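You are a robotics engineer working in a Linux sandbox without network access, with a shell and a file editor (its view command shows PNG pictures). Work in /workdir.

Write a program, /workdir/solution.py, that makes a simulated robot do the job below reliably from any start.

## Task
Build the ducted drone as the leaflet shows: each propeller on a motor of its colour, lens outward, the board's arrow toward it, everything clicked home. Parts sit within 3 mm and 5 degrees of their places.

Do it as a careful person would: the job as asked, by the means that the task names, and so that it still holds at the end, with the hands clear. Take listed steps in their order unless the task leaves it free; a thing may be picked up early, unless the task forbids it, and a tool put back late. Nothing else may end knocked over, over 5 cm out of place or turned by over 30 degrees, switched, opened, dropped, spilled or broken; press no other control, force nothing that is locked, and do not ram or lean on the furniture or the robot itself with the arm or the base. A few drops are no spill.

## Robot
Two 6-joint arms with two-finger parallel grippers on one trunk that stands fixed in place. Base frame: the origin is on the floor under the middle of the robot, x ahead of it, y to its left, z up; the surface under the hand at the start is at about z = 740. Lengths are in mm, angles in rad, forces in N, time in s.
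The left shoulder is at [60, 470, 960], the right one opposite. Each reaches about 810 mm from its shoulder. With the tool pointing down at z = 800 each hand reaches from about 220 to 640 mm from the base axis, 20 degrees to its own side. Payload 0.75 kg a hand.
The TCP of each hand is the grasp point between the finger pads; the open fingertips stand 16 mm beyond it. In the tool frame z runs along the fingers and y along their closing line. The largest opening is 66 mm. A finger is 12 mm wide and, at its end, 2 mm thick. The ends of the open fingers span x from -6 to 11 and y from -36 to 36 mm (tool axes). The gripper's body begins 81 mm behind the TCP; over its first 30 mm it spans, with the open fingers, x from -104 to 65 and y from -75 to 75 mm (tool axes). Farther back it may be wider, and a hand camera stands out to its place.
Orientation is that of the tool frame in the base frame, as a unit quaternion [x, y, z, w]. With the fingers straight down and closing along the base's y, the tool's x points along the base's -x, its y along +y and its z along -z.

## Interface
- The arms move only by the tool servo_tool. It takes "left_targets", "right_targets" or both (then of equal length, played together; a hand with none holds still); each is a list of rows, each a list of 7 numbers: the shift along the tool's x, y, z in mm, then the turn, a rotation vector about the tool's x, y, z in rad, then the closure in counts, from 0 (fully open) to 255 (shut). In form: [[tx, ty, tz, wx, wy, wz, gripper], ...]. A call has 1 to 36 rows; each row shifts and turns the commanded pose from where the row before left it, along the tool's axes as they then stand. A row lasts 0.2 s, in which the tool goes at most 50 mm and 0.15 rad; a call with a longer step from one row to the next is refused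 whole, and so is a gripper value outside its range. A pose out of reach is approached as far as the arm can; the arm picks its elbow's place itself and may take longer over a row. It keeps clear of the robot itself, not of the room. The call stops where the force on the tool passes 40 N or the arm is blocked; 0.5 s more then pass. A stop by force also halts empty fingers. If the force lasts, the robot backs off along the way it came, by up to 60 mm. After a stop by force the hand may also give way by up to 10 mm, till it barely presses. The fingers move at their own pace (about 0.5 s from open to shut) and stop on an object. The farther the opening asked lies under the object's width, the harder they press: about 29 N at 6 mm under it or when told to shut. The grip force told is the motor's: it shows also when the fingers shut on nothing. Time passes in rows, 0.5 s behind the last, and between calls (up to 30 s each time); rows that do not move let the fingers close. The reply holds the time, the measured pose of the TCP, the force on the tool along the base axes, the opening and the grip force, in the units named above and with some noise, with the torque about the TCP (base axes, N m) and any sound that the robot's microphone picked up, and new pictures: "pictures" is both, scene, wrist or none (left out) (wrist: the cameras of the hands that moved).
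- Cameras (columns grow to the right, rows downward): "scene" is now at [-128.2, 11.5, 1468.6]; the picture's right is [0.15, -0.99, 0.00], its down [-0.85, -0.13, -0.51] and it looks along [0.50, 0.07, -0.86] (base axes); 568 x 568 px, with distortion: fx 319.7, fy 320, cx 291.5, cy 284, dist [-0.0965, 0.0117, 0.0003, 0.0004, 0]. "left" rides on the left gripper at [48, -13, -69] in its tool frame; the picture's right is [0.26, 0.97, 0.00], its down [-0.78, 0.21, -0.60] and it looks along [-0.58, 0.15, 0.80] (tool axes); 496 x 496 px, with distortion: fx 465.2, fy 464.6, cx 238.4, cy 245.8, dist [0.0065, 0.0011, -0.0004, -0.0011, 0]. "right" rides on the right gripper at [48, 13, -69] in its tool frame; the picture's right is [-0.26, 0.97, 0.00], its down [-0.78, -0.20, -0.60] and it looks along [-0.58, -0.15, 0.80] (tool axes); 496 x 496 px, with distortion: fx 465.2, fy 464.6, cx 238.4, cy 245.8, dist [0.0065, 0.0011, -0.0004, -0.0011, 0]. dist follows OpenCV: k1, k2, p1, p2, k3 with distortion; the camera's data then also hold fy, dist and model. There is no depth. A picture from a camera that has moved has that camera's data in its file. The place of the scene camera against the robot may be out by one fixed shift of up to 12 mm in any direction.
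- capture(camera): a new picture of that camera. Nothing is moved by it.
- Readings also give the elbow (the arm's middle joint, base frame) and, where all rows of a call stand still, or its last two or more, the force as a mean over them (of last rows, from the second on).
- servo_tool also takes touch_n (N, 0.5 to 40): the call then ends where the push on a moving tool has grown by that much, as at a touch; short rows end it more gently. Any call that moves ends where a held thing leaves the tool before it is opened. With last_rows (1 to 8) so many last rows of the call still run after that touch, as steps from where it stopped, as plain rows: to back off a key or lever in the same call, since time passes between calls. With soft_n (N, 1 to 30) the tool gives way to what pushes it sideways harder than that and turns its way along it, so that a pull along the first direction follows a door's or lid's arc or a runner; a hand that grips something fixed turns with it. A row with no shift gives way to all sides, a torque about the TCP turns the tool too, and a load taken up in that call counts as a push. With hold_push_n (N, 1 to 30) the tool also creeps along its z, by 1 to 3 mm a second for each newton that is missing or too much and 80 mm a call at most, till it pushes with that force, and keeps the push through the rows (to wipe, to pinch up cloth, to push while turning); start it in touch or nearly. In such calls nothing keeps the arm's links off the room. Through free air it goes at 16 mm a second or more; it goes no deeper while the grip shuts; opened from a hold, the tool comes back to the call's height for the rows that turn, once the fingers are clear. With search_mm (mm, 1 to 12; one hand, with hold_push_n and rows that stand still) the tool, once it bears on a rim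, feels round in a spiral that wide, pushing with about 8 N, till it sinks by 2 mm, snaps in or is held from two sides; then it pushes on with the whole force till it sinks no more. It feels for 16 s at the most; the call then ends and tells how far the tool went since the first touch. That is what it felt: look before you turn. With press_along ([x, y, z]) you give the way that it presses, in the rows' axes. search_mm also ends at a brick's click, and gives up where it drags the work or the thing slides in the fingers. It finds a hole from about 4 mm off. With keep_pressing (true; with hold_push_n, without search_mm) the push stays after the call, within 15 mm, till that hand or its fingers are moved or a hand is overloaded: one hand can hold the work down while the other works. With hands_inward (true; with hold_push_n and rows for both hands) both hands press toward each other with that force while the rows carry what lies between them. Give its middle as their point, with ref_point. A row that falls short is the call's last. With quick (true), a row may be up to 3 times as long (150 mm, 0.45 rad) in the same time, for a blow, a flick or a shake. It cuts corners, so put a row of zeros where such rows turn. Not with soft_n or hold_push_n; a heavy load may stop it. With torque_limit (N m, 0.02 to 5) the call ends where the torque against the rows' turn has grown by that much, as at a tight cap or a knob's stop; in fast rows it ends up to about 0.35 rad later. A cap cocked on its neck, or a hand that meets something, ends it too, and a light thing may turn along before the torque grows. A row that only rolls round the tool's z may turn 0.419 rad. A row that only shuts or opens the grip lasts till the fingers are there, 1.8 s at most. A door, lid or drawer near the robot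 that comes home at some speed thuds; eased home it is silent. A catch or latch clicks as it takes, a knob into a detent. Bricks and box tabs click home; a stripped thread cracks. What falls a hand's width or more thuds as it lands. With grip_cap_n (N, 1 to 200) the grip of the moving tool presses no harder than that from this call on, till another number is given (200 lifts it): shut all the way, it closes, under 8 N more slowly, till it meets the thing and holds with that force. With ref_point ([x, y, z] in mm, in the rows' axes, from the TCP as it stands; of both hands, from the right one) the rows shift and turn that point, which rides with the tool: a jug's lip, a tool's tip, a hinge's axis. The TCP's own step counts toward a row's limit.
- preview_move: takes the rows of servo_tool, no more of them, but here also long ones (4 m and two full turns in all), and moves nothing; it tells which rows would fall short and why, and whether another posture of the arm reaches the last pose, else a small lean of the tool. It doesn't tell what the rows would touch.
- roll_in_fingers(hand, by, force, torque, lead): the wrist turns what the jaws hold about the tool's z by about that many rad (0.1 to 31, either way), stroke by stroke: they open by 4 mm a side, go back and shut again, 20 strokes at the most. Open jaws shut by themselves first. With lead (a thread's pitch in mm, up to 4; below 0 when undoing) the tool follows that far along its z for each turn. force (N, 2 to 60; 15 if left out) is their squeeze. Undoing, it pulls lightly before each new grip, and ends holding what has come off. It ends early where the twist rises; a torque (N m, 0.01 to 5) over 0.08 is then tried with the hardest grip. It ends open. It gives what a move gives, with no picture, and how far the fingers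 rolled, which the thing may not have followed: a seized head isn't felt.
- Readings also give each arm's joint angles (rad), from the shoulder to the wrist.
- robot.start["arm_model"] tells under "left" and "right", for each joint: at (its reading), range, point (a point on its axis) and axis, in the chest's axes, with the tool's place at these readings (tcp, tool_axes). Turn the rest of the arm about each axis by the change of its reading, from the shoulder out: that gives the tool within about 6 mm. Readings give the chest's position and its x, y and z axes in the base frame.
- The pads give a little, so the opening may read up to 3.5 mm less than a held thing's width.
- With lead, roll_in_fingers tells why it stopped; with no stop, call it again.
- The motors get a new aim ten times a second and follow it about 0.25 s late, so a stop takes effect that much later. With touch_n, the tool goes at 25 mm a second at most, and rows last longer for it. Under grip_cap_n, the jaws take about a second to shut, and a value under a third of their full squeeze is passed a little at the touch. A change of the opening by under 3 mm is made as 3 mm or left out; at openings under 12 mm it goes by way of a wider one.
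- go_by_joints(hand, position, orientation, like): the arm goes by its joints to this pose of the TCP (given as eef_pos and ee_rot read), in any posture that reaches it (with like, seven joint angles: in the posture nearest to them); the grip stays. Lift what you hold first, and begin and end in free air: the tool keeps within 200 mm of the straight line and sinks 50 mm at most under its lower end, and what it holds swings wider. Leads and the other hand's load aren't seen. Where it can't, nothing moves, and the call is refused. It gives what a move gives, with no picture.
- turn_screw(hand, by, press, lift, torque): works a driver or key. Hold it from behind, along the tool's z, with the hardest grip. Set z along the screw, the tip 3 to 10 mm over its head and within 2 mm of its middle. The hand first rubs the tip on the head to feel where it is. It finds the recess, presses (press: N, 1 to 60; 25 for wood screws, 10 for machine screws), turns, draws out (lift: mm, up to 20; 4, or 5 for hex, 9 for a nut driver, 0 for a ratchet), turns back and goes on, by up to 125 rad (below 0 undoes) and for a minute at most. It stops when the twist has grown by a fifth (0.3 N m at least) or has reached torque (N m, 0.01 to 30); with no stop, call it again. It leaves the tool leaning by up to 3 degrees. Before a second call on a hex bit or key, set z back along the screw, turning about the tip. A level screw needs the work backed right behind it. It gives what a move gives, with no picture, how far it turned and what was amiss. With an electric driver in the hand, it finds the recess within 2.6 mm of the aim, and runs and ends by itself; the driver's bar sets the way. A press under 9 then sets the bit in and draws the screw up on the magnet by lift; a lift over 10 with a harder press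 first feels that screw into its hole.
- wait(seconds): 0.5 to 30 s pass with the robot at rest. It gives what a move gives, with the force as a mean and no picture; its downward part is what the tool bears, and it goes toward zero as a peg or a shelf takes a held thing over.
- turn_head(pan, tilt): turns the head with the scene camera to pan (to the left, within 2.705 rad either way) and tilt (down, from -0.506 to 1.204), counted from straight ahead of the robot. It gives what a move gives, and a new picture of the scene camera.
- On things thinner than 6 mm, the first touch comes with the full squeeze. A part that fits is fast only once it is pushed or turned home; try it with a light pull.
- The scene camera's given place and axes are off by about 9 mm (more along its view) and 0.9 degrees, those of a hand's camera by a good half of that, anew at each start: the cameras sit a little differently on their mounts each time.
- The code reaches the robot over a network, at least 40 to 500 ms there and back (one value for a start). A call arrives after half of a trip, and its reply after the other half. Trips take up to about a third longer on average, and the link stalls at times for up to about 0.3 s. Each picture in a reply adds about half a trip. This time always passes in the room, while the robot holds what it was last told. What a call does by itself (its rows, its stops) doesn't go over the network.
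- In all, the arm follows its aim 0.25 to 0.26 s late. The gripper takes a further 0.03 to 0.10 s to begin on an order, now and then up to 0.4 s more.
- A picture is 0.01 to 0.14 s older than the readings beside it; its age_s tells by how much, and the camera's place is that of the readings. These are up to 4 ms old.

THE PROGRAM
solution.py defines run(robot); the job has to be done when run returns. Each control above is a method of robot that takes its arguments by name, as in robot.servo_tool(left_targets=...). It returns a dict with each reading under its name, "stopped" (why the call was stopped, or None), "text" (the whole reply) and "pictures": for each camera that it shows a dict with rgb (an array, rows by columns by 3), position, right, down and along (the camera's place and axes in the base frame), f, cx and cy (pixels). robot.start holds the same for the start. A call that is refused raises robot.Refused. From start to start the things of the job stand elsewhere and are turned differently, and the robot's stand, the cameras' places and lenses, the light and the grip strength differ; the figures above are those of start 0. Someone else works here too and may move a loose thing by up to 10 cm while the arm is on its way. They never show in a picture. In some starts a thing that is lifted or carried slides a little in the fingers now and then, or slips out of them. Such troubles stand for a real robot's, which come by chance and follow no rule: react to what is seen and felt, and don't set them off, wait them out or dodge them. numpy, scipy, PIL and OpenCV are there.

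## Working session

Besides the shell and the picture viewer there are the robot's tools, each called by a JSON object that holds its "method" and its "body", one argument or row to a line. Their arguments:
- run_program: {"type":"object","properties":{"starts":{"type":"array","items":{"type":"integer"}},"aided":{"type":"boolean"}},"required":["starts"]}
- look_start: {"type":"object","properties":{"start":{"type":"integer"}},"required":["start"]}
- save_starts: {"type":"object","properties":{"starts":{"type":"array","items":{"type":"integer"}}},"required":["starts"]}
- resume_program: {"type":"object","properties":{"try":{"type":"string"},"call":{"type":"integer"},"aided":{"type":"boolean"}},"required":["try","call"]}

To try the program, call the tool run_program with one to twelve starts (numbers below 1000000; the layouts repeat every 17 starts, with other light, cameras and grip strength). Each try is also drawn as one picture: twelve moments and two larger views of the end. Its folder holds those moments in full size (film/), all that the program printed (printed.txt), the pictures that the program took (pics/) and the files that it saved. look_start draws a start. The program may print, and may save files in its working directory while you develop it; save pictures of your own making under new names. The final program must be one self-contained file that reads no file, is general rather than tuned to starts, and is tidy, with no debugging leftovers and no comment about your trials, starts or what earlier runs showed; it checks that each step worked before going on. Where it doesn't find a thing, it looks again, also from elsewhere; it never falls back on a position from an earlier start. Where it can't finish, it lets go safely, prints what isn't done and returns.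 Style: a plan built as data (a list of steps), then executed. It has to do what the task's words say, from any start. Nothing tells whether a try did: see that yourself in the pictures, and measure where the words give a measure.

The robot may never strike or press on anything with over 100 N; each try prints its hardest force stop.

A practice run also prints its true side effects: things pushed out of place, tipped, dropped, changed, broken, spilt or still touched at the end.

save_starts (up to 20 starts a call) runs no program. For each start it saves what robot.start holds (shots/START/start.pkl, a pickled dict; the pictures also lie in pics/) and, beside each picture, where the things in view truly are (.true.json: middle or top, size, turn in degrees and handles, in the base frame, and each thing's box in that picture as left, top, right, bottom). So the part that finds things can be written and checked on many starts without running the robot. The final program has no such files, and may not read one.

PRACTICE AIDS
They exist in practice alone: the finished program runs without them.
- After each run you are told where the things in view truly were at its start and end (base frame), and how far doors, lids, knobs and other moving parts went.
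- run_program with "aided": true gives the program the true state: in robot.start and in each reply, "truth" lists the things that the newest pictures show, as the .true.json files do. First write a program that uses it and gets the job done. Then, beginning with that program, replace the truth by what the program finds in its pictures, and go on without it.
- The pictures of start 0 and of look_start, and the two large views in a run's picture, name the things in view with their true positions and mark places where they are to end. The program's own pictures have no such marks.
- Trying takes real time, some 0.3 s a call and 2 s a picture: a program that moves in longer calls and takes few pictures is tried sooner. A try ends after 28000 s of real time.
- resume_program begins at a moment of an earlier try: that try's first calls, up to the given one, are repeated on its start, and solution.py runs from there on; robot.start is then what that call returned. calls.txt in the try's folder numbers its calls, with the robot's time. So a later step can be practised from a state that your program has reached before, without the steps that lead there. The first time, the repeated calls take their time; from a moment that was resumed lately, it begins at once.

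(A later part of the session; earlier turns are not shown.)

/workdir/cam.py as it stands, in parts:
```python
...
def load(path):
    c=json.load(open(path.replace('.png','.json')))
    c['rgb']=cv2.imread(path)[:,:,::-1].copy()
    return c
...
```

{"method": "run_program", "body": {
  "starts": [9],
  "aided": true
}}

```text
start 9: the program ran to its end; ended at 41 s after 28 calls; force stops 1, the hardest at 45 N; side effects: none; picture: runs/003_start9/film.png
truly, at the start (base frame, mm): ducted drone chassis middle [502.0, 79.0, 753.0], turned -88.0 degrees; flight board middle [441.0, -151.0, 756.0], turned -78.0 degrees; duct middle [394.0, 421.0, 757.0], turned -101.0 degrees; small green propeller middle [330.0, -184.0, 758.0], turned -78.0 degrees; duct middle [509.0, 398.0, 757.0], turned -101.0 degrees; small pink propeller middle [377.0, -174.0, 758.0], turned -78.0 degrees; duct middle [371.0, 305.0, 757.0], turned -101.0 degrees; small pink propeller middle [351.0, -286.0, 758.0], turned -78.0 degrees; duct middle [487.0, 282.0, 757.0], turned -101.0 degrees; small green propeller middle [398.0, -276.0, 758.0], turned -78.0 degrees; nose camera middle [501.0, -230.0, 758.0], turned 27.0 degrees; tail antenna middle [523.0, -281.0, 753.0], turned 1.0 degrees; canopy middle [500.0, -132.0, 758.0], turned 12.0 degrees; clip-in battery middle [612.0, -80.0, 752.0], turned -17.0 degrees; small parts tray middle [450.0, -212.0, 749.0], turned -78.0 degrees; duct tray middle [440.0, 351.0, 745.0], turned -101.0 degrees
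truly, at the end (base frame, mm): ducted drone chassis middle [502.0, 79.0, 753.0], turned -88.0 degrees; flight board middle [441.0, -151.0, 756.0], turned -78.0 degrees; duct middle [378.0, 505.0, 757.0], turned -86.0 degrees; small green propeller middle [330.0, -184.0, 758.0], turned -78.0 degrees; duct middle [478.0, 535.0, 757.0], turned -105.0 degrees; small pink propeller middle [377.0, -174.0, 758.0], turned -78.0 degrees; duct middle [384.0, 386.0, 757.0], turned -87.0 degrees; small pink propeller middle [351.0, -286.0, 758.0], turned -78.0 degrees; duct middle [465.0, 410.0, 757.0], turned -75.0 degrees; small green propeller middle [398.0, -276.0, 758.0], turned -78.0 degrees; nose camera middle [516.0, -279.0, 758.0], turned 53.0 degrees; tail antenna middle [523.0, -299.0, 753.0], turned -86.0 degrees; canopy middle [509.0, -222.0, 758.0], turned 20.0 degrees; clip-in battery middle [612.0, -80.0, 752.0], turned -17.0 degrees; small parts tray middle [450.0, -212.0, 749.0], turned -78.0 degrees; duct tray middle [438.0, 453.0, 745.0], turned -86.0 degrees
ne
left t 10.6 cmd [640.  80. 880.] err [ 21.  116.1 -25.3] rot [0.58 2.27 0.18] F [13.8 -6.2 -1.9] w 66.0 None
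left t 11.8 cmd [660. 160. 880.] err [ 20.  116.5 -24.8] rot [0.04 2.39 0.01] F [13.  -3.6 -2.5] w 66.0 None
left t 13.0 cmd [640. 100. 820.] err [ 21.8 117.6   1.2] rot [-0.52  0.26 -0.21] F [-13.1   5.7   0.3] w 66.0 None
left t 15.1 cmd [460.  79. 900.] err [ 26.  117.1 -16. ] rot [ 0.34  0.8  -0.34] F [ 9.7 -5.1 -2.3] w 66.0 None
left t 16.3 cmd [460.  79. 830.] err [ 25.4 116.2   6.5] rot [-0.69 -0.69 -0.34] F [ 1.6 -1.5  2.4] w 66.0 None
left t 17.4 cmd [500.  79. 800.] err [ 20.2 116.6   2.8] rot [-0.34 -0.23 -0.11] F [-9.7  5.3  0.2] w 66.0 None
left t 18.7 cmd [540.  79. 800.] err [ 21.7 114.    2.1] rot [-0.34 -0.11 -0.23] F [-12.9   5.7   0.6] w 66.0 None
left t 19.7 cmd [520.  79. 860.] err [ 37.4 113.6 -33.3] rot [ -0.76 -24.56  -0.12] F [-13.9   6.8   2.6] w 66.0 None
left t 22.7 cmd [400. 350. 860.] err [ 52.2 107.8 -90.9] rot [ -1.04 -24.12  -1.04] F [ 5.6 -5.6  4. ] w 65.3 None
left t 24.0 cmd [390. 300. 810.] err [ 66.9 153.1 -45.1] rot [ -1.5  -25.18   2.43] F [-1.6 -1.5  5. ] w 66.0 stopped in row 3 (left hand): the force on the tool passed its limit at 45 N (the readings are from after the stop); the commanded pose is now the measured one
left t 25.6 cmd [350. 300. 950.] err [ 12.3 154.1 -78.9] rot [ -1.5  -25.18   2.08] F [ 6.3  0.2 -2.8] w 66.0 None
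right t 27.9 cmd [ 441. -151.  850.] err [-2.1 -3.8 -4.4] rot [-0.57  0.92 -0.23] F [-5.2 -4.4  0.4] w 66.0 None
right t 28.9 cmd [ 441. -151.  800.] err [ 1.8  1.  -0.1] rot [-0.11  0.34 -0.23] F [1.2 1.6 2.2] w 66.0 None
right t 30.2 cmd [ 500. -132.  805.] err [-4.  -1.2 -6.1] rot [-0.34  0.57 -0.34] F [-8.6 -6.9 -0.3] w 66.0 None
right t 31.6 cmd [ 500. -230.  805.] err [ -6.3  -0.8 -20.9] rot [-1.15  2.18 -0.34] F [ 9.   3.6 -2.9] w 66.0 None
right t 32.7 cmd [ 520. -280.  805.] err [ -7.5  -0.9 -20.1] rot [-0.92  2.41 -0.34] F [ 8.8  4.6 -2.8] w 66.0 None
right t 34.7 cmd [600. -80. 805.] err [-24.6 -69.9  25.9] rot [ 1.15 -1.6  -0.23] F [-9.5 -6.3  7. ] w 66.0 None
right t 37.2 cmd [ 370. -174.  800.] err [-28.7 -72.4 -12.5] rot [-0.92  1.26 -0.23] F [ 4.8  4.4 -2.7] w 66.0 None
right t 39.0 cmd [ 370. -174.  800.] err [-30.1 -72.8 -11.5] rot [-1.03  1.03 -0.34] F [ 2.5  1.  -2.5] w 0.0 None
right t 40.6 cmd [ 370. -174.  800.] err [-30.1 -72.8 -11.3] rot [-1.03  1.03 -0.34] F [ 1.8  1.4 -2.7] w 33.0 None
dict_keys(['stopped', 'text', 'taken', 'truth', 'pictures']) taken
```

```bash
cd /workdir; ls runs/003_start9 runs/003_start9/pics; head -40 runs/003_start9/printed.txt; cat runs/003_start9/calls.txt | head
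```

```text
runs/003_start9:
calls.txt
film
film.png
pics
printed.txt
solution.py

runs/003_start9/pics:
000_left.json
000_left.png
000_right.json
000_right.png
000_scene.json
000_scene.png
002_left.json
002_left.png
003_left.json
003_left.png
004_left.json
004_left.png
006_left.json
006_left.png
007_left.json
007_left.png
008_left.json
008_left.png
009_left.json
009_left.png
010_left.json
010_left.png
012_left.json
012_left.png
013_left.json
013_left.png
014_left.json
014_left.png
015_left.json
015_left.png
017_left.json
017_left.png
018_left.json
018_left.png
019_left.json
019_left.png
021_left.json
021_left.png
022_left.json
022_left.png
022_scene.json
022_scene.png
023_right.json
023_right.png
024_right.json
024_right.png
025_right.json
025_right.png
026_right.json
026_right.png
028_right.json
028_right.png
029_right.json
029_right.png
030_right.json
030_right.png
032_right.json
032_right.png
033_right.json
033_right.png
034_right.json
034_right.png
['Refused', 'start']
right t 1.4 cmd [ 400. -330. 1000.] err [ 1.   2.1 -6.4] rot [-0.12  0.69 -0.  ] F [5.6 2.7 1.3] w 66.0 None
left t 3.2 cmd [480. 150. 950.] err [-0.4 -2.   8.4] rot [-0.87 -0.08  0.4 ] F [ 0.1 -1.6  2.4] w 66.0 None
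time: 3.2
left_eef_pos: [479.6, 148.0, 958.4]
left_ee_rot: [0.201, 0.931, -0.071, 0.296]
left_ft_force: [0.1, -1.6, 2.4]
left_wrist_torque: [0.05, 0.09, 0.04]
left_grip_width: 66.0
left_grip_force: 0.1
left_joint angles: [0.712, 0.272, 0.0, 1.681, -0.271, 0.606, 0.463]
left_elbow: [164.2, 379.9, 1233.0]
right_eef_pos: [400.7, -329.0, 993.2]
right_ee_rot: [-0.001, 1.0, -0.005, -0.012]
right_ft_force: [6.0, 2.9, 0.5]
right_wrist_torque: [-0.04, -0.01, -0.02]
right_grip_width: 66.0
right_grip_force: 0.1
right_joint angles: [0.393, 0.07, 0.0, 1.71, 0.0, 1.389, 0.391]
right_elbow: [134.0, -439.0, 1255.0]
left joints allow a turn about the tool's z of: [3.491, -2.618]
chest position: [0.0, -0.2, 960.1]
chest axes: [[1.0, 0.0, 0.0], [0.0, 1.0, 0.0], [0.0, 0.0, 1.0]]
head pan, tilt: [0.091, 0.942]
left t 4.8 cmd [600. 170. 940.] err [-2.9 -1.8  2.4] rot [-0.35  0.14  0.05] F [-8.9  4.8 -0.8] w 66.0 None
left t 6.0 cmd [680. 170. 950.] err [-1.2 -0.1 -1.4] rot [-0.35  0.29  0.17] F [-13.6   6.6  -2.6] w 66.0 None
left t 7.2 cmd [660.  80. 950.] err [ 8.7 47.8 -2. ] rot [-0.1   0.6  -0.01] F [-7.4  5.3 -0.3] w 66.0 None
left t 8.1 cmd [640.   0. 950.] err [ 24.8 118.8   0.5] rot [-0.31  0.28  0.06] F [-5.6  3.1 -0.3] w 66.0 None
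left t 9.3 cmd [620.   0. 880.] err [ 23.  118.8 -23.2] rot [0.77 2.   0.16] F [ 14.6 -10.3  -1. ] w 66.0 None
left t 10.6 cmd [640.  80. 880.] err [ 21.  116.1 -25.3] rot [0.58 2.27 0.18] F [13.8 -6.2 -1.9] w 66.0 None
left t 11.8 cmd [660. 160. 880.] err [ 20.  116.5 -24.8] rot [0.04 2.39 0.01] F [13.  -3.6 -2.5] w 66.0 None
left t 13.0 cmd [640. 100. 820.] err [ 21.8 117.6   1.2] rot [-0.52  0.26 -0.21] F [-13.1   5.7   0.3] w 66.0 None
left t 15.1 cmd [460.  79. 900.] err [ 26.  117.1 -16. ] rot [ 0.34  0.8  -0.34] F [ 9.7 -5.1 -2.3] w 66.0 None
left t 16.3 cmd [460.  79. 830.] err [ 25.4 116.2   6.5] rot [-0.69 -0.69 -0.34] F [ 1.6 -1.5  2.4] w 66.0 None
left t 17.4 cmd [500.  79. 800.] err [ 20.2 116.6   2.8] rot [-0.34 -0.23 -0.11] F [-9.7  5.3  0.2] w 66.0 None
left t 18.7 cmd [540.  79. 800.] err [ 21.7 114.    2.1] rot [-0.34 -0.11 -0.23] F [-12.9   5.7   0.6] w 66.0 None
left t 19.7 cmd [520.  79. 860.] err [ 37.4 113.6 -33.3] rot [ -0.76 -24.56  -0.12] F [-13.9   6.8   2.6] w 66.0 None
left t 22.7 cmd [400. 350. 860.] err [ 52.2 107.8 -90.9] rot [ -1.04 -24.12  -1.04] F [ 5.6 -5.6  4. ] w 65.3 None
left t 24.0 cmd [390. 300. 810.] err [ 66.9 153.1 -45.1] rot [ -1.5  -25.18   2.43] F [-1.6 -1.5  5. ] w 66.0 stopped in row 3 (left hand): the force on the tool passed its limit at 45 N (the readings are from after the stop); the commanded pose is now the measured one
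left t 25.6 cmd [350. 300. 950.] err [ 12.3 154.1 -78.9] rot [ -1.5  -25.18   2.08] F [ 6.3  0.2 -2.8] w 66.0 None
1 1.4 s servo_tool
2 3.2 s servo_tool
3 4.8 s servo_tool
4 6.0 s servo_tool
5 7.2 s servo_tool
6 8.1 s servo_tool
7 9.3 s servo_tool
8 10.6 s servo_tool
9 11.8 s servo_tool
10 13.0 s servo_tool
```

View /workdir/runs/003_start9/film.png

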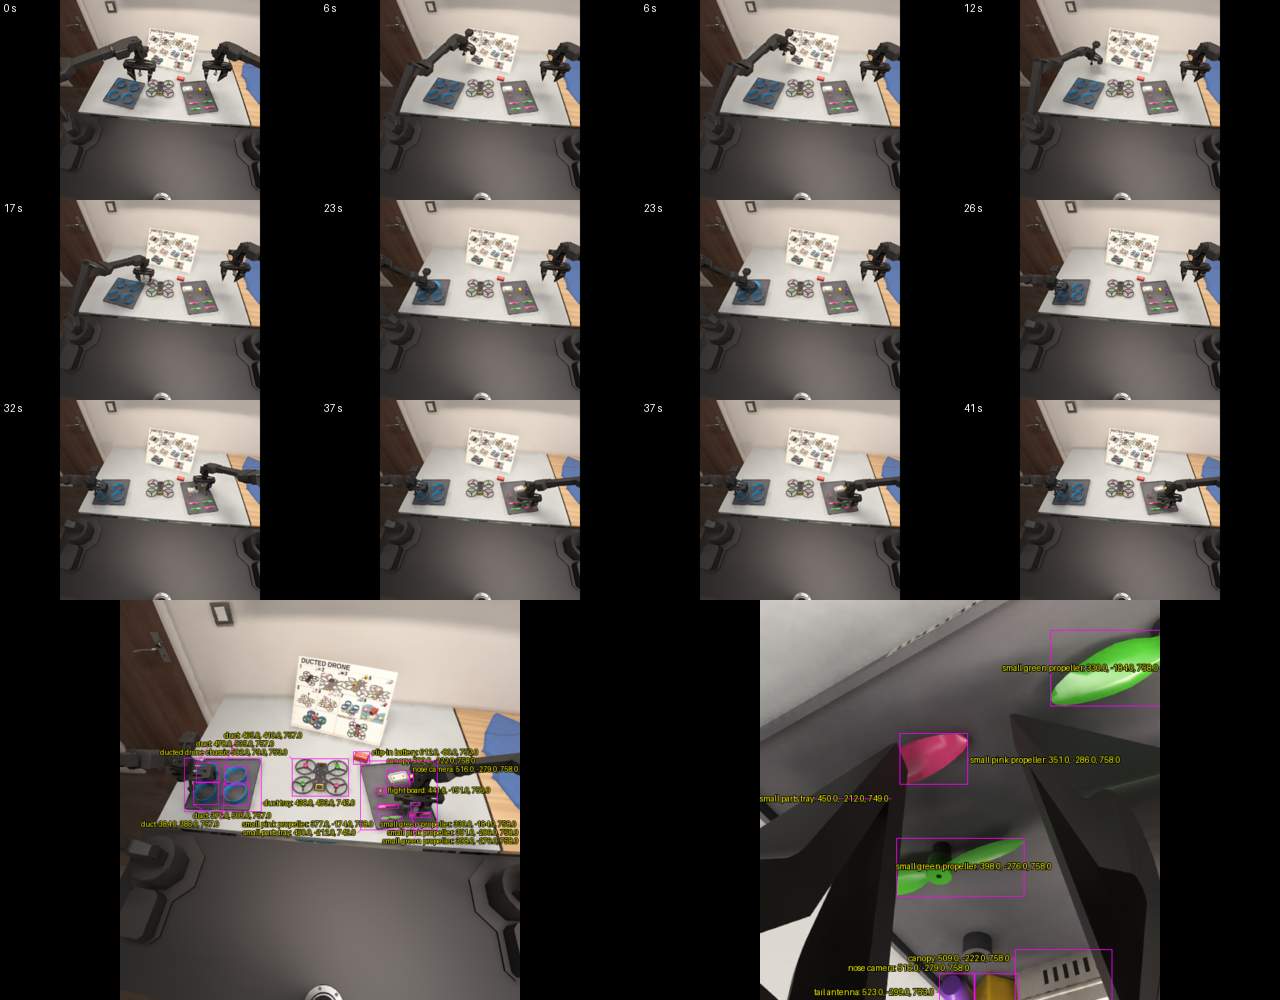

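```bash
cd /workdir; cat > mont.py <<'EOF'
import sys, cv2, numpy as np, glob, os
def montage(files, out, cols=3, scale=1.0, rot=False):
    ims=[]
    for f in files:
        im=cv2.imread(f) if isinstance(f,str) else f
        if rot: im=im[::-1,::-1].copy()
        im=cv2.resize(im,(int(496*scale),int(496*scale)),interpolation=cv2.INTER_CUBIC if scale>1 else cv2.INTER_AREA)
        if isinstance(f,str): cv2.putText(im,os.path.basename(f)[:-4],(4,16),0,0.55,(0,255,255),2)
        ims.append(im)
    while len(ims)%cols: ims.append(np.zeros_like(ims[0]))
    cv2.imwrite(out,np.vstack([np.hstack(ims[i:i+cols]) for i in range(0,len(ims),cols)]))
if __name__=='__main__':
    run=glob.glob('runs/%03d_*'%int(sys.argv[1]))[0]
    cols=int(sys.argv[2]); scale=float(sys.argv[3]); files=[]
    for a in sys.argv[4:]:
        if '-' in a:
            lo,hi=map(int,a.split('-')); 
            for n in range(lo,hi+1): files+=sorted(glob.glob(f'{run}/pics/{n:03d}_*.png'))
        else: files+=sorted(glob.glob(f'{run}/pics/{int(a):03d}_*.png'))
    montage(files,'v/m.png',cols,scale,rot=bool(os.environ.get('ROT')))
EOF
ROT=1 python3 mont.py 3 3 1.2 2-10
```

```text
(no output)
```

View /workdir/v/m.png

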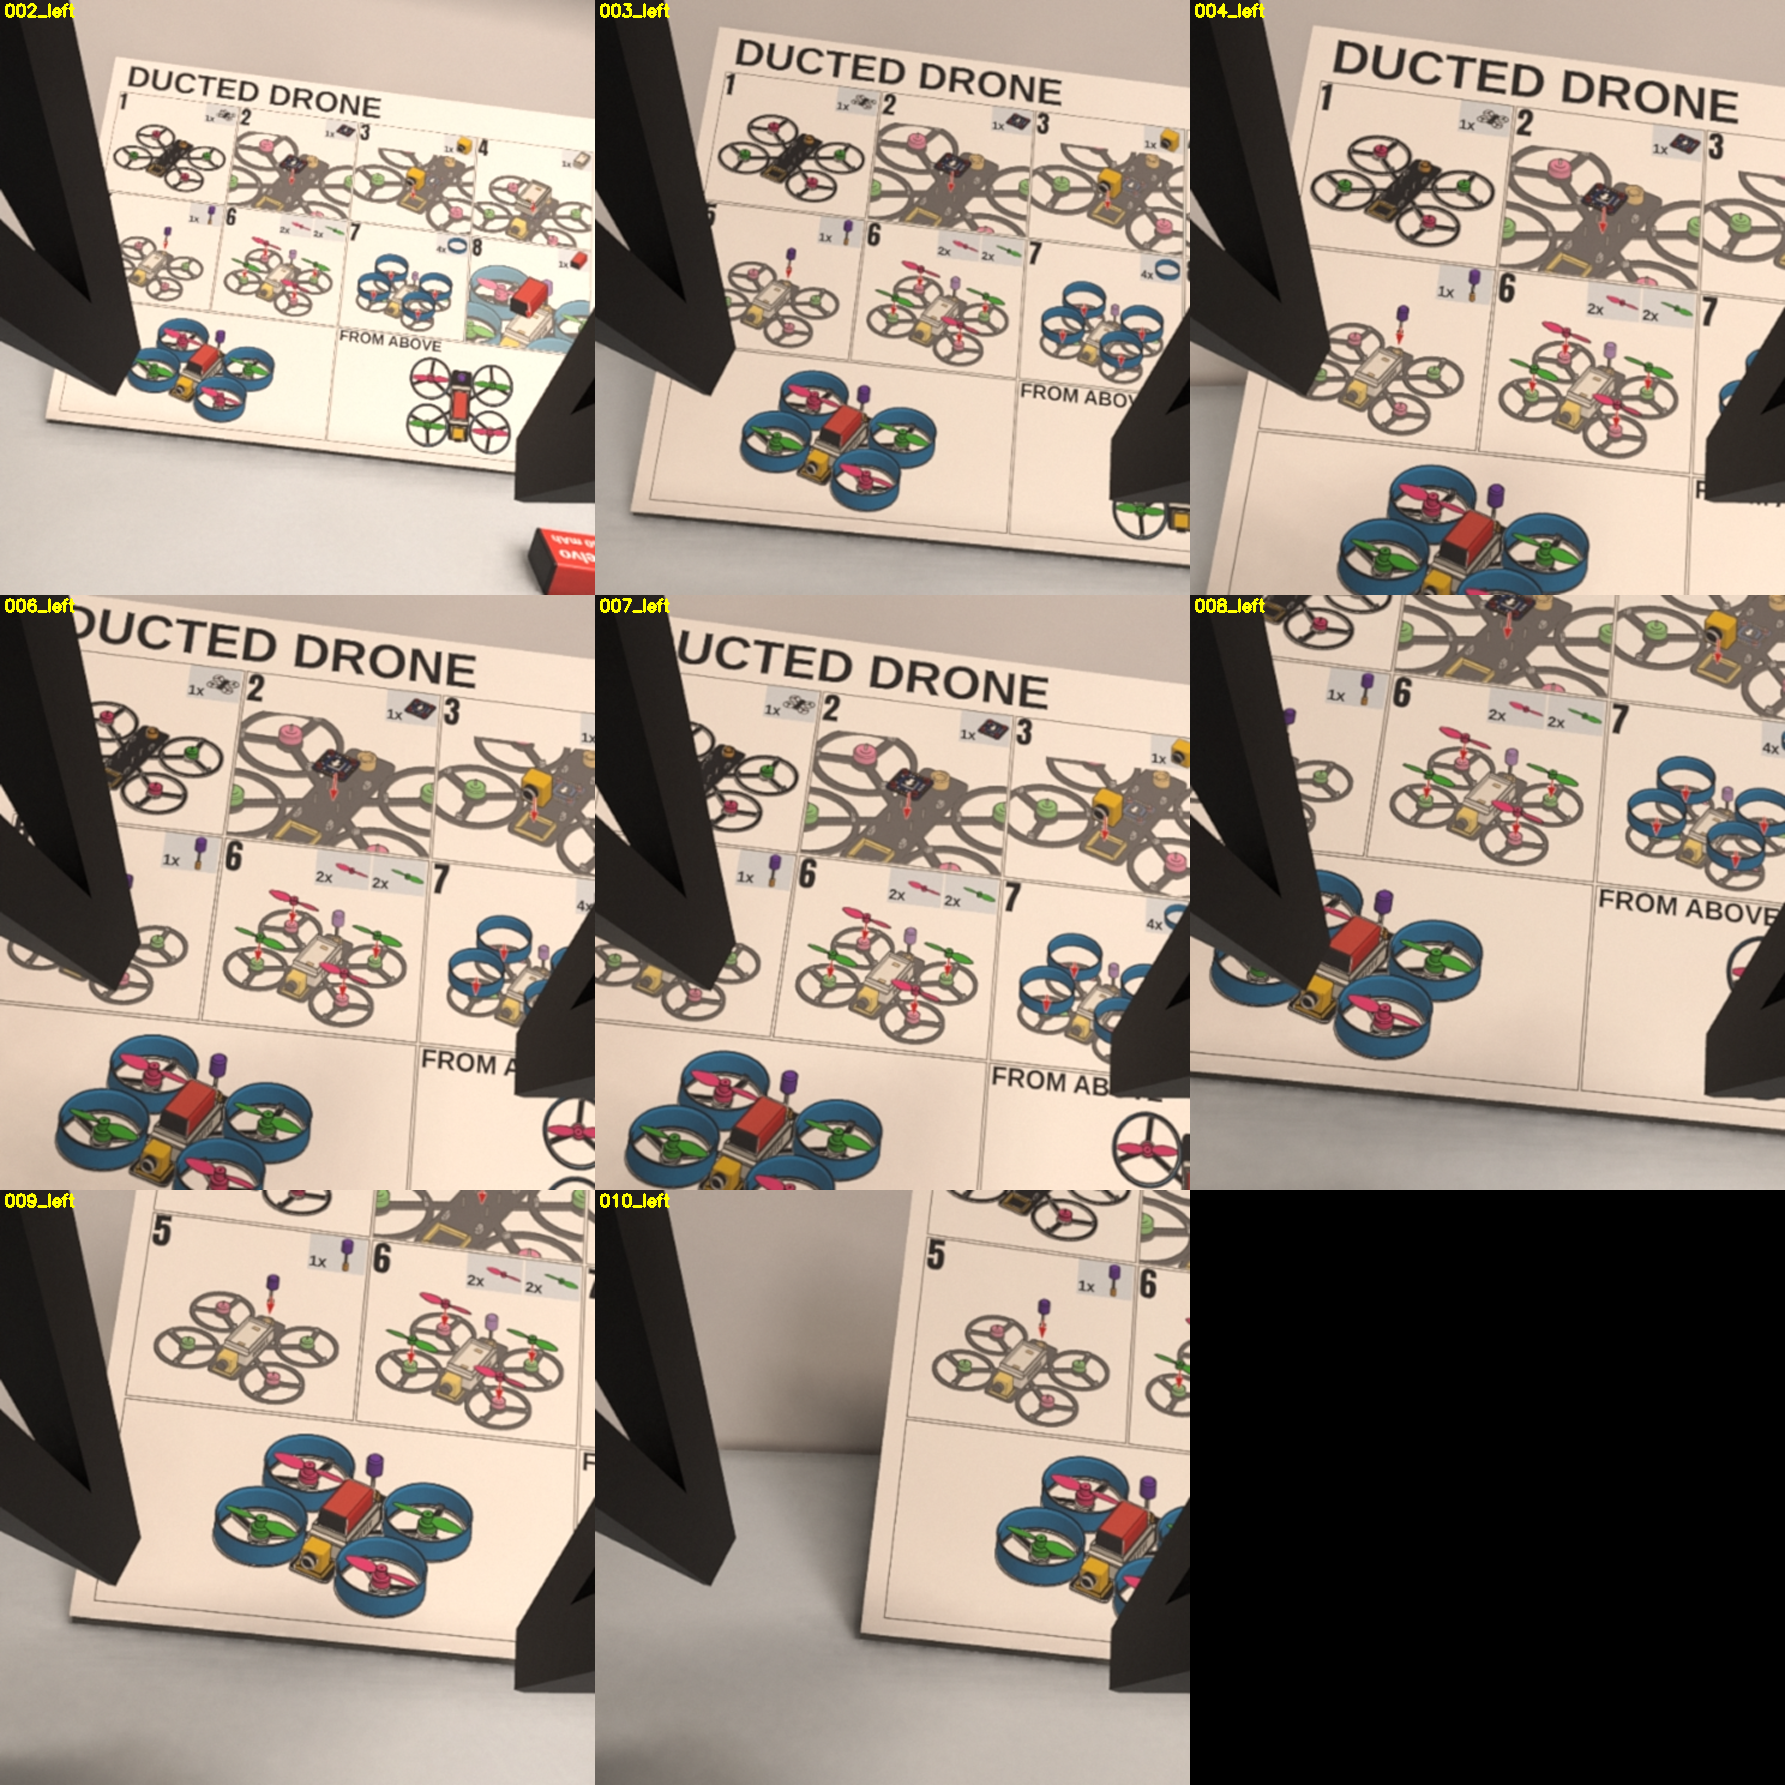

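```bash
cd /workdir; python3 mont.py 3 3 1.0 12 13 14 23-29 33 34
```

```text
(no output)
```

View /workdir/v/m.png

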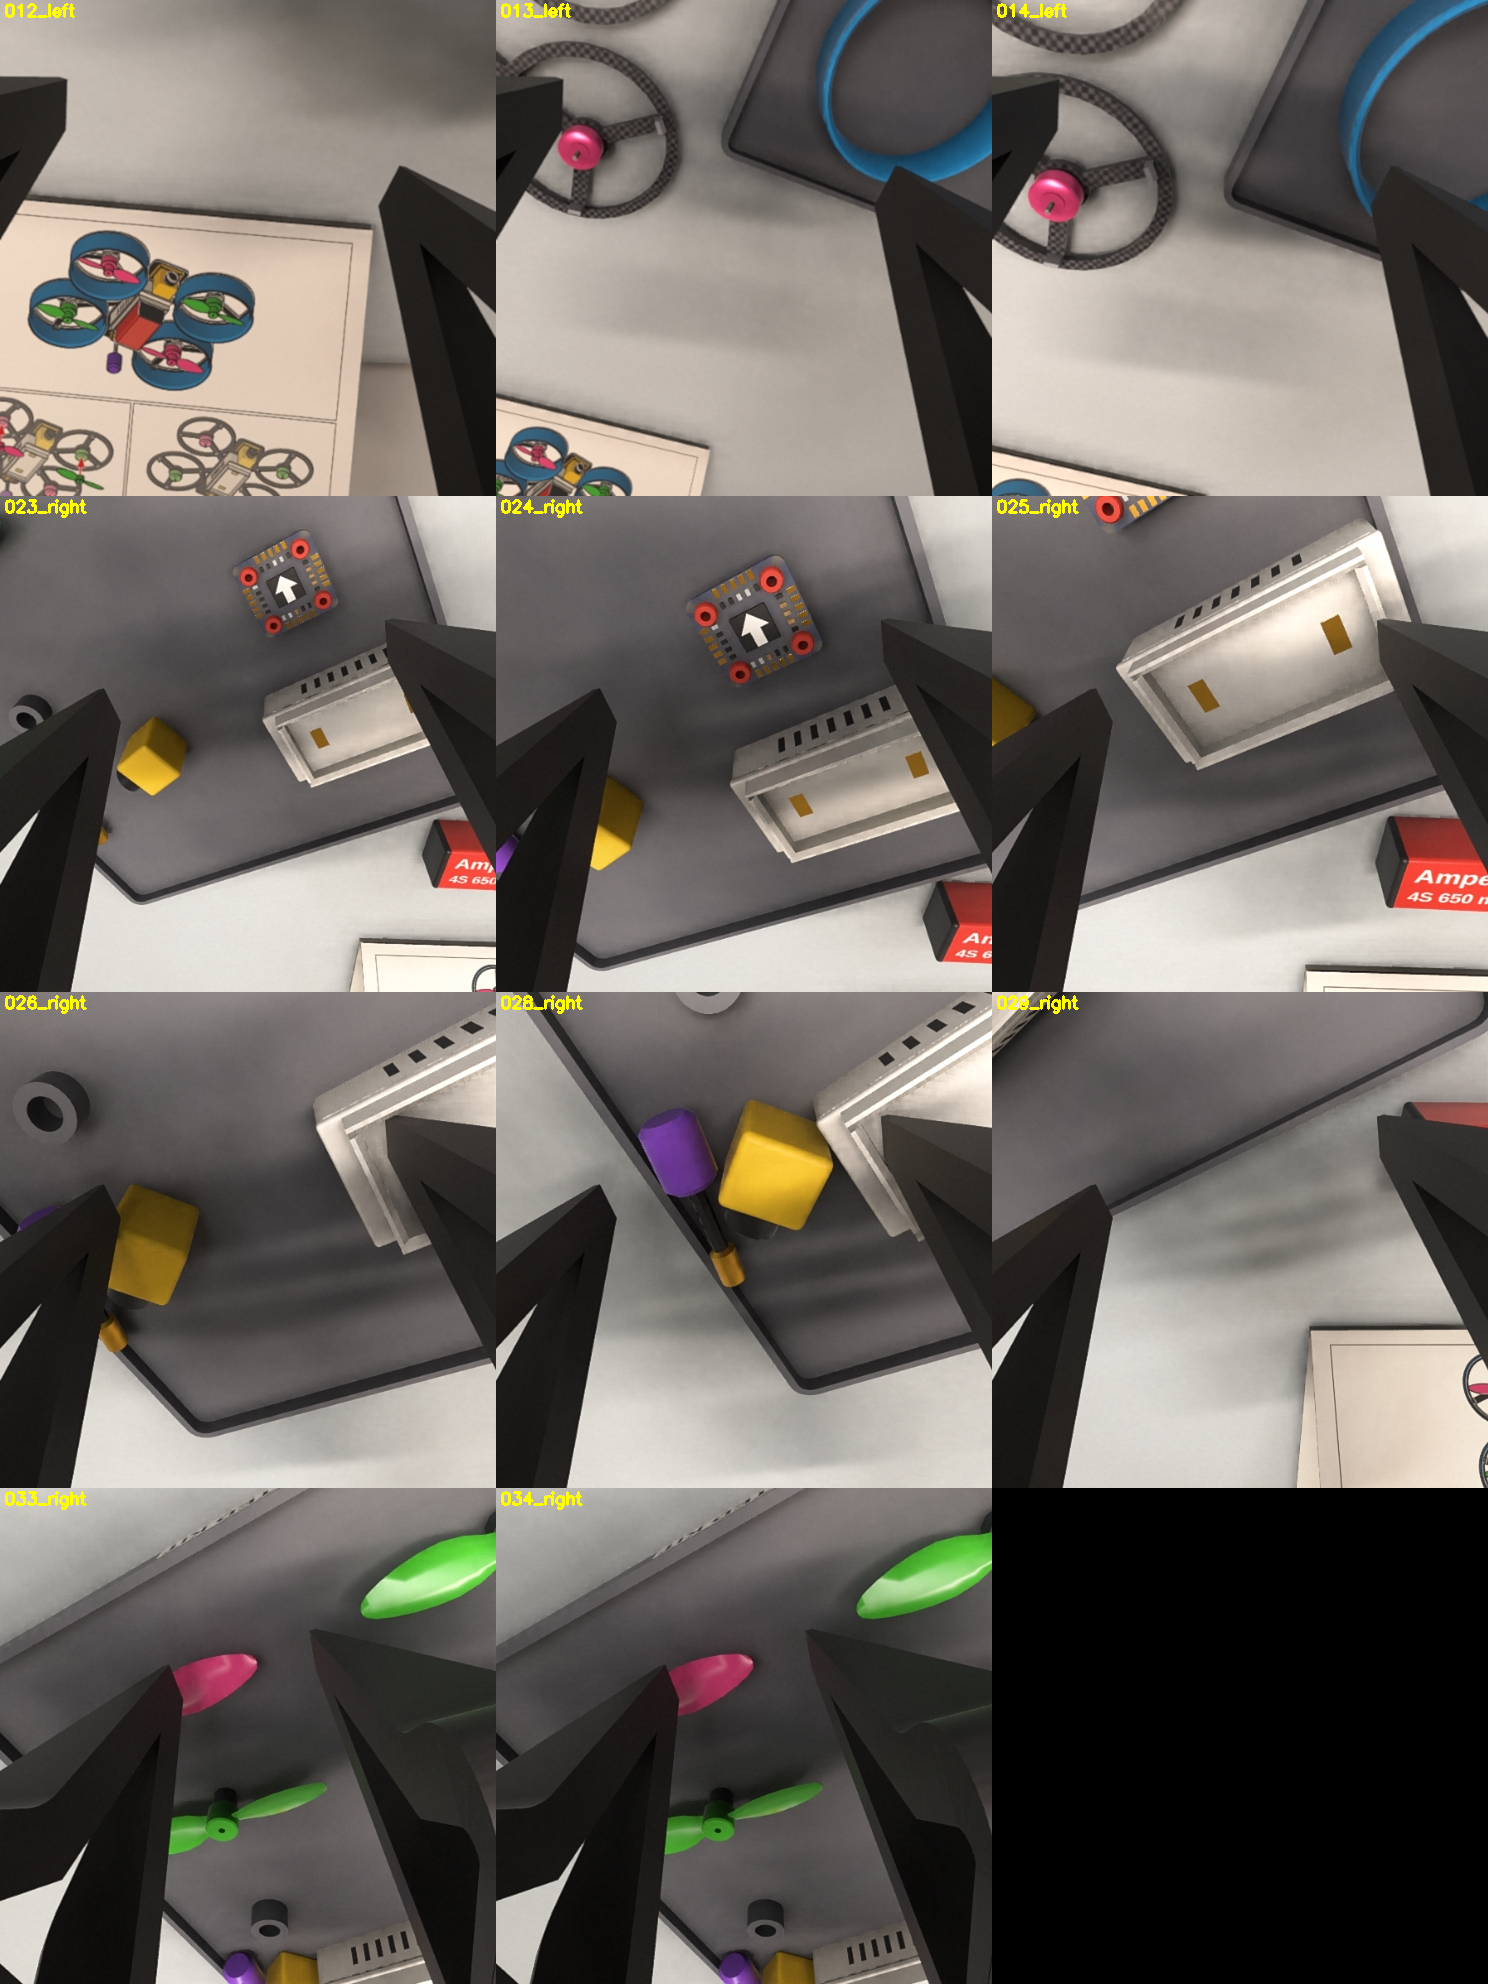

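```bash
cd /workdir; cat > kin.py <<'EOF'
import numpy as np, cv2, pickle, time
from scipy.spatial.transform import Rotation as Rot
np.set_printoptions(precision=2, suppress=True, linewidth=170)

def rot(v): return cv2.Rodrigues(np.asarray(v, float).reshape(3))[0]
def rotvec(R): return Rot.from_matrix(R).as_rotvec()
def rx(a): return rot([a, 0, 0])
def ry(a): return rot([0, a, 0])
def rz(a): return rot([0, 0, a])
def pose(R=None, p=(0, 0, 0)):
    T = np.eye(4); T[:3, 3] = p
    if R is not None: T[:3, :3] = R
    return T
def inv(T): return pose(T[:3, :3].T, -T[:3, :3].T @ T[:3, 3])
def down(p, yaw=0.0, lean=0.0):
    return pose(rz(np.radians(yaw)) @ ry(np.radians(180 - lean)), p)
UPPER, FORE, HAND, BEND = np.hypot(300, 60), 300.0, 200.0, np.arctan2(60, 300)
class Kin:
    """joints: waist (ccw), shoulder, elbow, roll, wrist, twist"""
    def __init__(s, start, side):
        s.side = side
        s.base = np.array(start['arm_model'][side]['point'][1]) + np.array([0, 0, 960.0])
        s.sign = np.array([-1, 1, 1, -1, 1, -1] if side == 'left' else [1] * 6)
    def read(s, rep): return np.array(rep[s.side + '_joint angles'])[[0, 1, 3, 4, 5, 6]] * s.sign
    def fk(s, q, jac=False):
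        R1 = rz(q[0]); R2 = R1 @ ry(q[1]); e = s.base + R2 @ [60, 0, 300]
        R3 = R2 @ ry(q[2] - np.pi / 2); w = e + R3 @ [300, 0, 0]
        R4 = R3 @ rx(q[3]); R5 = R4 @ ry(q[4]); R6 = R5 @ rx(q[5]); p = w + R6[:, 0] * HAND
        T = pose(R6 @ ry(np.pi / 2), p)
        if not jac: return T
        ax = np.array([R1[:, 2], R1[:, 1], R1[:, 1], R3[:, 0], R4[:, 1], R5[:, 0]])
        return T, np.vstack([np.cross(ax, p - np.array([s.base, s.base, e, w, w, w])).T, ax.T])
    def ik(s, T):
        w = T[:3, 3] - HAND * T[:3, 2] - s.base
        r, d = np.hypot(w[0], w[1]), np.linalg.norm(w)
        if d > UPPER + FORE - 1: return None
        q0 = np.arctan2(w[1], w[0])
        a = np.arccos((UPPER ** 2 + d * d - FORE ** 2) / (2 * UPPER * d))
        b = np.arccos((UPPER ** 2 + FORE ** 2 - d * d) / (2 * UPPER * FORE))
        q1 = np.pi / 2 - np.arctan2(w[2], r) - a - BEND; q2 = np.pi - b + BEND
        M = (rz(q0) @ ry(q1 + q2 - np.pi / 2)).T @ T[:3, :3] @ ry(-np.pi / 2)
        return np.array([q0, q1, q2, np.arctan2(M[1, 0], -M[2, 0]), np.arccos(np.clip(M[0, 0], -1, 1)), np.arctan2(M[0, 1], M[0, 2])])
def read_pose(rep, side): return pose(Rot.from_quat(rep[side + '_ee_rot']).as_matrix(), rep[side + '_eef_pos'])
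EOF
python3 -c "
from kin import *
for i in (0,3,9):
  d=pickle.load(open(f'shots/{i}/start.pkl','rb'))
  for side in ('left','right'):
    k=Kin(d,side); m=d['arm_model'][side]; q=np.array(m['at'])[[0,1,3,4,5,6]]*k.sign
    T=k.fk(q); print(side, T[:3,3]-[0,0,960]-m['tcp'], np.abs(T[:3,:3].T-m['tool_axes']).max(), 1000*(k.ik(T)-q), read_pose(d,side)[:3,3]-T[:3,3], k.base)
    c=d['pictures'][side]; C=pose(np.array([c['right'],c['down'],c['along']]).T,c['position']); X=inv(T)@C; print(X[:3,3], np.degrees(rotvec(X[:3,:3])), c['f'],c['cx'],c['cy'],c['dist'],c['rgb'].shape)
"

```

```text
left [ 0.16 -0.3  -0.31] 0.000773026152806184 [ 0. -0.  0.  0.  0.  0.] [-0.36  0.5   0.31] [ 60. 470. 960.]
[ 47.25 -13.32 -69.99] [-31.23 -24.03  72.26] 465.2 238.4 245.8 [ 0.01  0.   -0.   -0.    0.  ] (496, 496, 3)
right [ 0.24  0.27 -0.37] 0.0009739152116081898 [ 0. -0.  0. -0. -0. -0.] [-0.04 -0.17  0.37] [  60. -470.  960.]
[ 47.42  12.85 -70.23] [-25.77 -33.46 100.73] 465.2 238.4 245.8 [ 0.01  0.   -0.   -0.    0.  ] (496, 496, 3)
left [ 0.24 -0.34 -0.43] 0.0008669383376567448 [ 0.  0. -0.  0.  0.  0.] [-0.54  0.44  0.43] [ 60. 470. 960.]
[ 49.25 -12.5  -70.05] [-31.16 -24.02  72.37] 465.2 238.4 245.8 [ 0.01  0.   -0.   -0.    0.  ] (496, 496, 3)
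right [ 0.17  0.34 -0.35] 0.000843443462723404 [ 0. -0.  0. -0.  0.  0.] [-0.27 -0.44  0.35] [  60. -470.  960.]
[ 48.21  11.7  -70.28] [-25.7  -33.43 100.84] 465.2 238.4 245.8 [ 0.01  0.   -0.   -0.    0.  ] (496, 496, 3)
left [ 0.2  -0.33 -0.33] 0.00091165624824644 [ 0. -0.  0. -0. -0. -0.] [0.   0.33 0.33] [ 60. 470. 960.]
[ 48.52 -13.5  -70.  ] [-31.1  -23.91  72.36] 465.2 238.4 245.8 [ 0.01  0.   -0.   -0.    0.  ] (496, 496, 3)
right [ 0.29  0.31 -0.41] 0.0009475208804218226 [ 0. -0.  0.  0.  0.  0.] [-0.39 -0.31  0.41] [  60. -470.  960.]
[ 46.79  11.77 -69.  ] [-25.6  -33.35 100.8 ] 465.2 238.4 245.8 [ 0.01  0.   -0.   -0.    0.  ] (496, 496, 3)
```

```bash
cd /workdir; cat > idlib.py <<'EOF'
LOG = []
class Arm:
    def __init__(s, robot, side):
        s.r, s.side, s.k, s.g = robot, side, Kin(robot.start, side), 0
        s.T = read_pose(robot.start, side); s.C = s.T.copy()
    def take(s, rep, tag):
        s.rep = rep; s.T = read_pose(rep, s.side); s.q = s.k.read(rep); s.F = np.array(rep[s.side + '_ft_force'])
        d = {k: v for k, v in rep.items() if k != 'pictures'}
        d['cams'] = {n: dict(c) for n, c in rep.get('pictures', {}).items()}
        LOG.append(dict(tag=tag, side=s.side, C=s.C.copy(), rep=d))
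        if rep['stopped']: print(tag, 'STOP', rep['stopped']); s.C = s.T.copy()
        return rep
    def joints(s, T, tag='j'):
        s.C = T.copy()
        return s.take(s.r.go_by_joints(hand=s.side, position=T[:3, 3].tolist(), orientation=Rot.from_matrix(T[:3, :3]).as_quat().tolist()), tag)
    def go(s, T, tag='', pictures='none', step=30, g=None, still=0, **kw):
        if g is not None: s.g = g
        assert s.k.ik(T) is not None, ('reach', T[:3, 3])
        rv = rotvec(s.C[:3, :3].T @ T[:3, :3]); d = T[:3, 3] - s.C[:3, 3]
        n = int(max(1, np.ceil(np.linalg.norm(d) / step), np.ceil(np.linalg.norm(rv) / 0.14)))
        rows = [[*map(float, (s.C[:3, :3] @ rot(rv * i / n)).T @ d / n), *map(float, rv / n), s.g] for i in range(n)] + [[0] * 6 + [s.g]] * still
        s.C = T.copy()
        while rows:
            rep = s.r.servo_tool(**{s.side + '_targets': rows[:36]}, pictures=pictures if len(rows) <= 36 else 'none', **kw)
            rows = rows[36:]
        return s.take(rep, tag)
    def show(s, tag=''):
        print(tag, s.side, 't', s.rep['time'], 'p', s.T[:3, 3], 'err', s.T[:3, 3] - s.C[:3, 3], 'dq mrad', 1000 * (s.q - s.k.ik(s.C)), 'F', s.F, 'w', s.rep[s.side + '_grip_width'])
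def save(robot):
    pickle.dump(dict(start=robot.start, log=LOG), open('log.pkl', 'wb'))
EOF
cat kin.py idlib.py > solution.py; cat >> solution.py <<'EOF'

def run(robot):
    R = Arm(robot, 'right')
    T0 = down([430, -200, 900], 0)
    print(R.joints(T0)['text']); R.show()
    q0 = R.k.ik(T0)
    for j in range(6):
        for a in [1, 2, 3, 4, 5, 6, 5, 4, 3, 2, 1, 0, -1, -2, -3, -4, -3, -2, -1, 0]:
            q = q0.copy(); q[j] += a * 0.008
            R.go(R.k.fk(q), ('joint', j, a))
    rng = np.random.default_rng(0)
    for i in range(30):
        T = down([rng.uniform(300, 450), rng.uniform(-350, -120), rng.uniform(860, 950)], rng.uniform(-50, 100), rng.uniform(-10, 25))
        R.go(T, ('rand', i))
        if i % 3 == 0: R.go(T, ('still', i), still=5)
    R.go(down([450, -430, 900], 0), g=255)
    R.go(down([450, -430, 790], 0))
    for z in range(785, 640, -10):
        R.go(down([450, -430, z], 0), ('press', z), still=1); R.show(z)
        if R.rep['stopped']: break
    for z in range(z, 830, 10):
        R.go(down([450, -430, z], 0), ('unpress', z), still=1); R.show(z)
    save(robot)
EOF
```

```text
(no output)
```

{"method": "run_program", "body": {
  "starts": [9]
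}}

```text
start 9: the program ran to its end; ended at 199 s after 177 calls; force stops 1, the hardest at 44 N; side effects: none; picture: runs/004_start9/film.png
truly, at the start (base frame, mm): ducted drone chassis middle [502.0, 79.0, 753.0], turned -88.0 degrees; flight board middle [441.0, -151.0, 756.0], turned -78.0 degrees; duct middle [394.0, 421.0, 757.0], turned -101.0 degrees; small green propeller middle [330.0, -184.0, 758.0], turned -78.0 degrees; duct middle [509.0, 398.0, 757.0], turned -101.0 degrees; small pink propeller middle [377.0, -174.0, 758.0], turned -78.0 degrees; duct middle [371.0, 305.0, 757.0], turned -101.0 degrees; small pink propeller middle [351.0, -286.0, 758.0], turned -78.0 degrees; duct middle [487.0, 282.0, 757.0], turned -101.0 degrees; small green propeller middle [398.0, -276.0, 758.0], turned -78.0 degrees; nose camera middle [501.0, -230.0, 758.0], turned 27.0 degrees; tail antenna middle [523.0, -281.0, 753.0], turned 1.0 degrees; canopy middle [500.0, -132.0, 758.0], turned 12.0 degrees; clip-in battery middle [612.0, -80.0, 752.0], turned -17.0 degrees; small parts tray middle [450.0, -212.0, 749.0], turned -78.0 degrees; duct tray middle [440.0, 351.0, 745.0], turned -101.0 degrees
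truly, at the end (base frame, mm): ducted drone chassis middle [502.0, 79.0, 753.0], turned -88.0 degrees; flight board middle [441.0, -151.0, 756.0], turned -78.0 degrees; duct middle [394.0, 421.0, 757.0], turned -101.0 degrees; small green propeller middle [330.0, -184.0, 758.0], turned -78.0 degrees; duct middle [509.0, 398.0, 757.0], turned -101.0 degrees; small pink propeller middle [377.0, -174.0, 758.0], turned -78.0 degrees; duct middle [371.0, 305.0, 757.0], turned -101.0 degrees; small pink propeller middle [351.0, -286.0, 758.0], turned -78.0 degrees; duct middle [487.0, 282.0, 757.0], turned -101.0 degrees; small green propeller middle [398.0, -276.0, 758.0], turned -78.0 degrees; nose camera middle [501.0, -230.0, 758.0], turned 27.0 degrees; tail antenna middle [523.0, -281.0, 753.0], turned 1.0 degrees; canopy middle [500.0, -132.0, 758.0], turned 12.0 degrees; clip-in battery middle [612.0, -80.0, 752.0], turned -17.0 degrees; small parts tray middle [450.0, -212.0, 749.0], turned -78.0 degrees; duct tray middle [440.0, 351.0, 745.0], turned -101.0 degrees
01]
right_grip_width: 66.0
right_grip_force: 0.0
right_joint angles: [0.63, 0.429, 0.0, 1.529, -0.002, 1.208, 0.63]
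right_elbow: [205.1, -365.2, 1208.1]
chest position: [0.0, -0.2, 960.1]
chest axes: [[1.0, 0.0, 0.0], [0.0, 1.0, 0.0], [0.0, 0.0, 1.0]]
head pan, tilt: [0.091, 0.942]
 right t 1.1 p [ 425.5 -204.   895.1] err [-4.5 -4.  -4.9] dq mrad [-0.4   3.95 12.98 -2.    7.48 -0.4 ] F [-6.1 -4.3  0.2] w 66.0
785 right t 185.8 p [ 448.2 -430.4  781.8] err [-1.8 -0.4 -3.2] dq mrad [ 0.79  7.25  5.64 -5.   -8.48  2.79] F [-0.5  1.2  2. ] w 0.0
775 right t 186.7 p [ 448.8 -430.5  772.5] err [-1.2 -0.5 -2.5] dq mrad [ 0.79  4.88  3.44 -5.   -7.91  2.79] F [1.5 0.3 2.9] w 0.0
765 right t 187.7 p [ 448.6 -430.5  761.7] err [-1.4 -0.5 -3.3] dq mrad [ 0.79  7.93  4.33 -5.   -9.86  2.79] F [ 0.7 -0.2  3.3] w 0.0
755 right t 188.7 p [ 448.4 -430.7  756. ] err [-1.6 -0.7  1. ] dq mrad [ 0.79 -3.57  4.33 -5.    1.65  2.79] F [-5.6 -0.2 17.4] w 0.0
('press', 745) STOP stopped in row 2 (right hand): the force on the tool passed its limit at 44 N (the readings are from after the stop); the commanded pose is now the measured one
745 right t 190.0 p [ 448.6 -433.9  756.2] err [0. 0. 0.] dq mrad [ 0.41  2.13 -1.17  0.16 -1.15 -1.71] F [-5.1  9.6 13.8] w 5.9
745 right t 191.0 p [ 448.8 -430.7  755.8] err [-1.2 -0.7 10.8] dq mrad [  0.79 -29.6    6.44  -3.    20.57   3.79] F [-11.   -5.1  23.2] w 0.0
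755 right t 191.9 p [ 448.5 -430.7  756.3] err [-1.5 -0.7  1.3] dq mrad [-1.21 -5.57  5.33  0.   -0.35 -4.21] F [-5.9 -3.7  6. ] w 0.0
765 right t 193.1 p [ 444.4 -428.7  756.8] err [-5.6  1.3 -8.2] dq mrad [ 2.79 19.93  4.33  7.   -1.86 -8.21] F [-0.3 -0.3 -3.5] w 0.0
775 right t 194.1 p [ 444.3 -428.2  765.8] err [-5.7  1.8 -9.2] dq mrad [ 3.79 22.88  5.44  7.   -4.91 -4.21] F [-0.9 -0.1 -4.5] w 0.0
785 right t 195.1 p [ 444.2 -428.2  775.7] err [-5.8  1.8 -9.3] dq mrad [ 3.79 20.25  5.64  7.   -5.48 -4.21] F [-0.8  0.4 -5.2] w 0.0
795 right t 196.1 p [ 443.9 -428.5  785.1] err [-6.1  1.5 -9.9] dq mrad [ 3.79 23.99  6.95  7.   -7.53 -4.21] F [-0.5 -0.4 -4.4] w 0.0
805 right t 197.1 p [ 444.6 -428.1  794.8] err [ -5.4   1.9 -10.2] dq mrad [ 3.79 24.08  6.36  7.   -7.03 -4.21] F [-0.9 -0.4 -4.8] w 0.0
815 right t 198.1 p [ 444.6 -428.2  804.3] err [ -5.4   1.8 -10.7] dq mrad [ 3.79 23.48  7.87  7.   -8.95 -4.21] F [-0.4  0.  -4.7] w 0.0
825 right t 199.1 p [ 443.9 -428.1  813.9] err [ -6.1   1.9 -11.1] dq mrad [  3.79  22.18  11.48   7.   -11.25  -3.21] F [ 0.1 -0.8 -4. ] w 0.0
```

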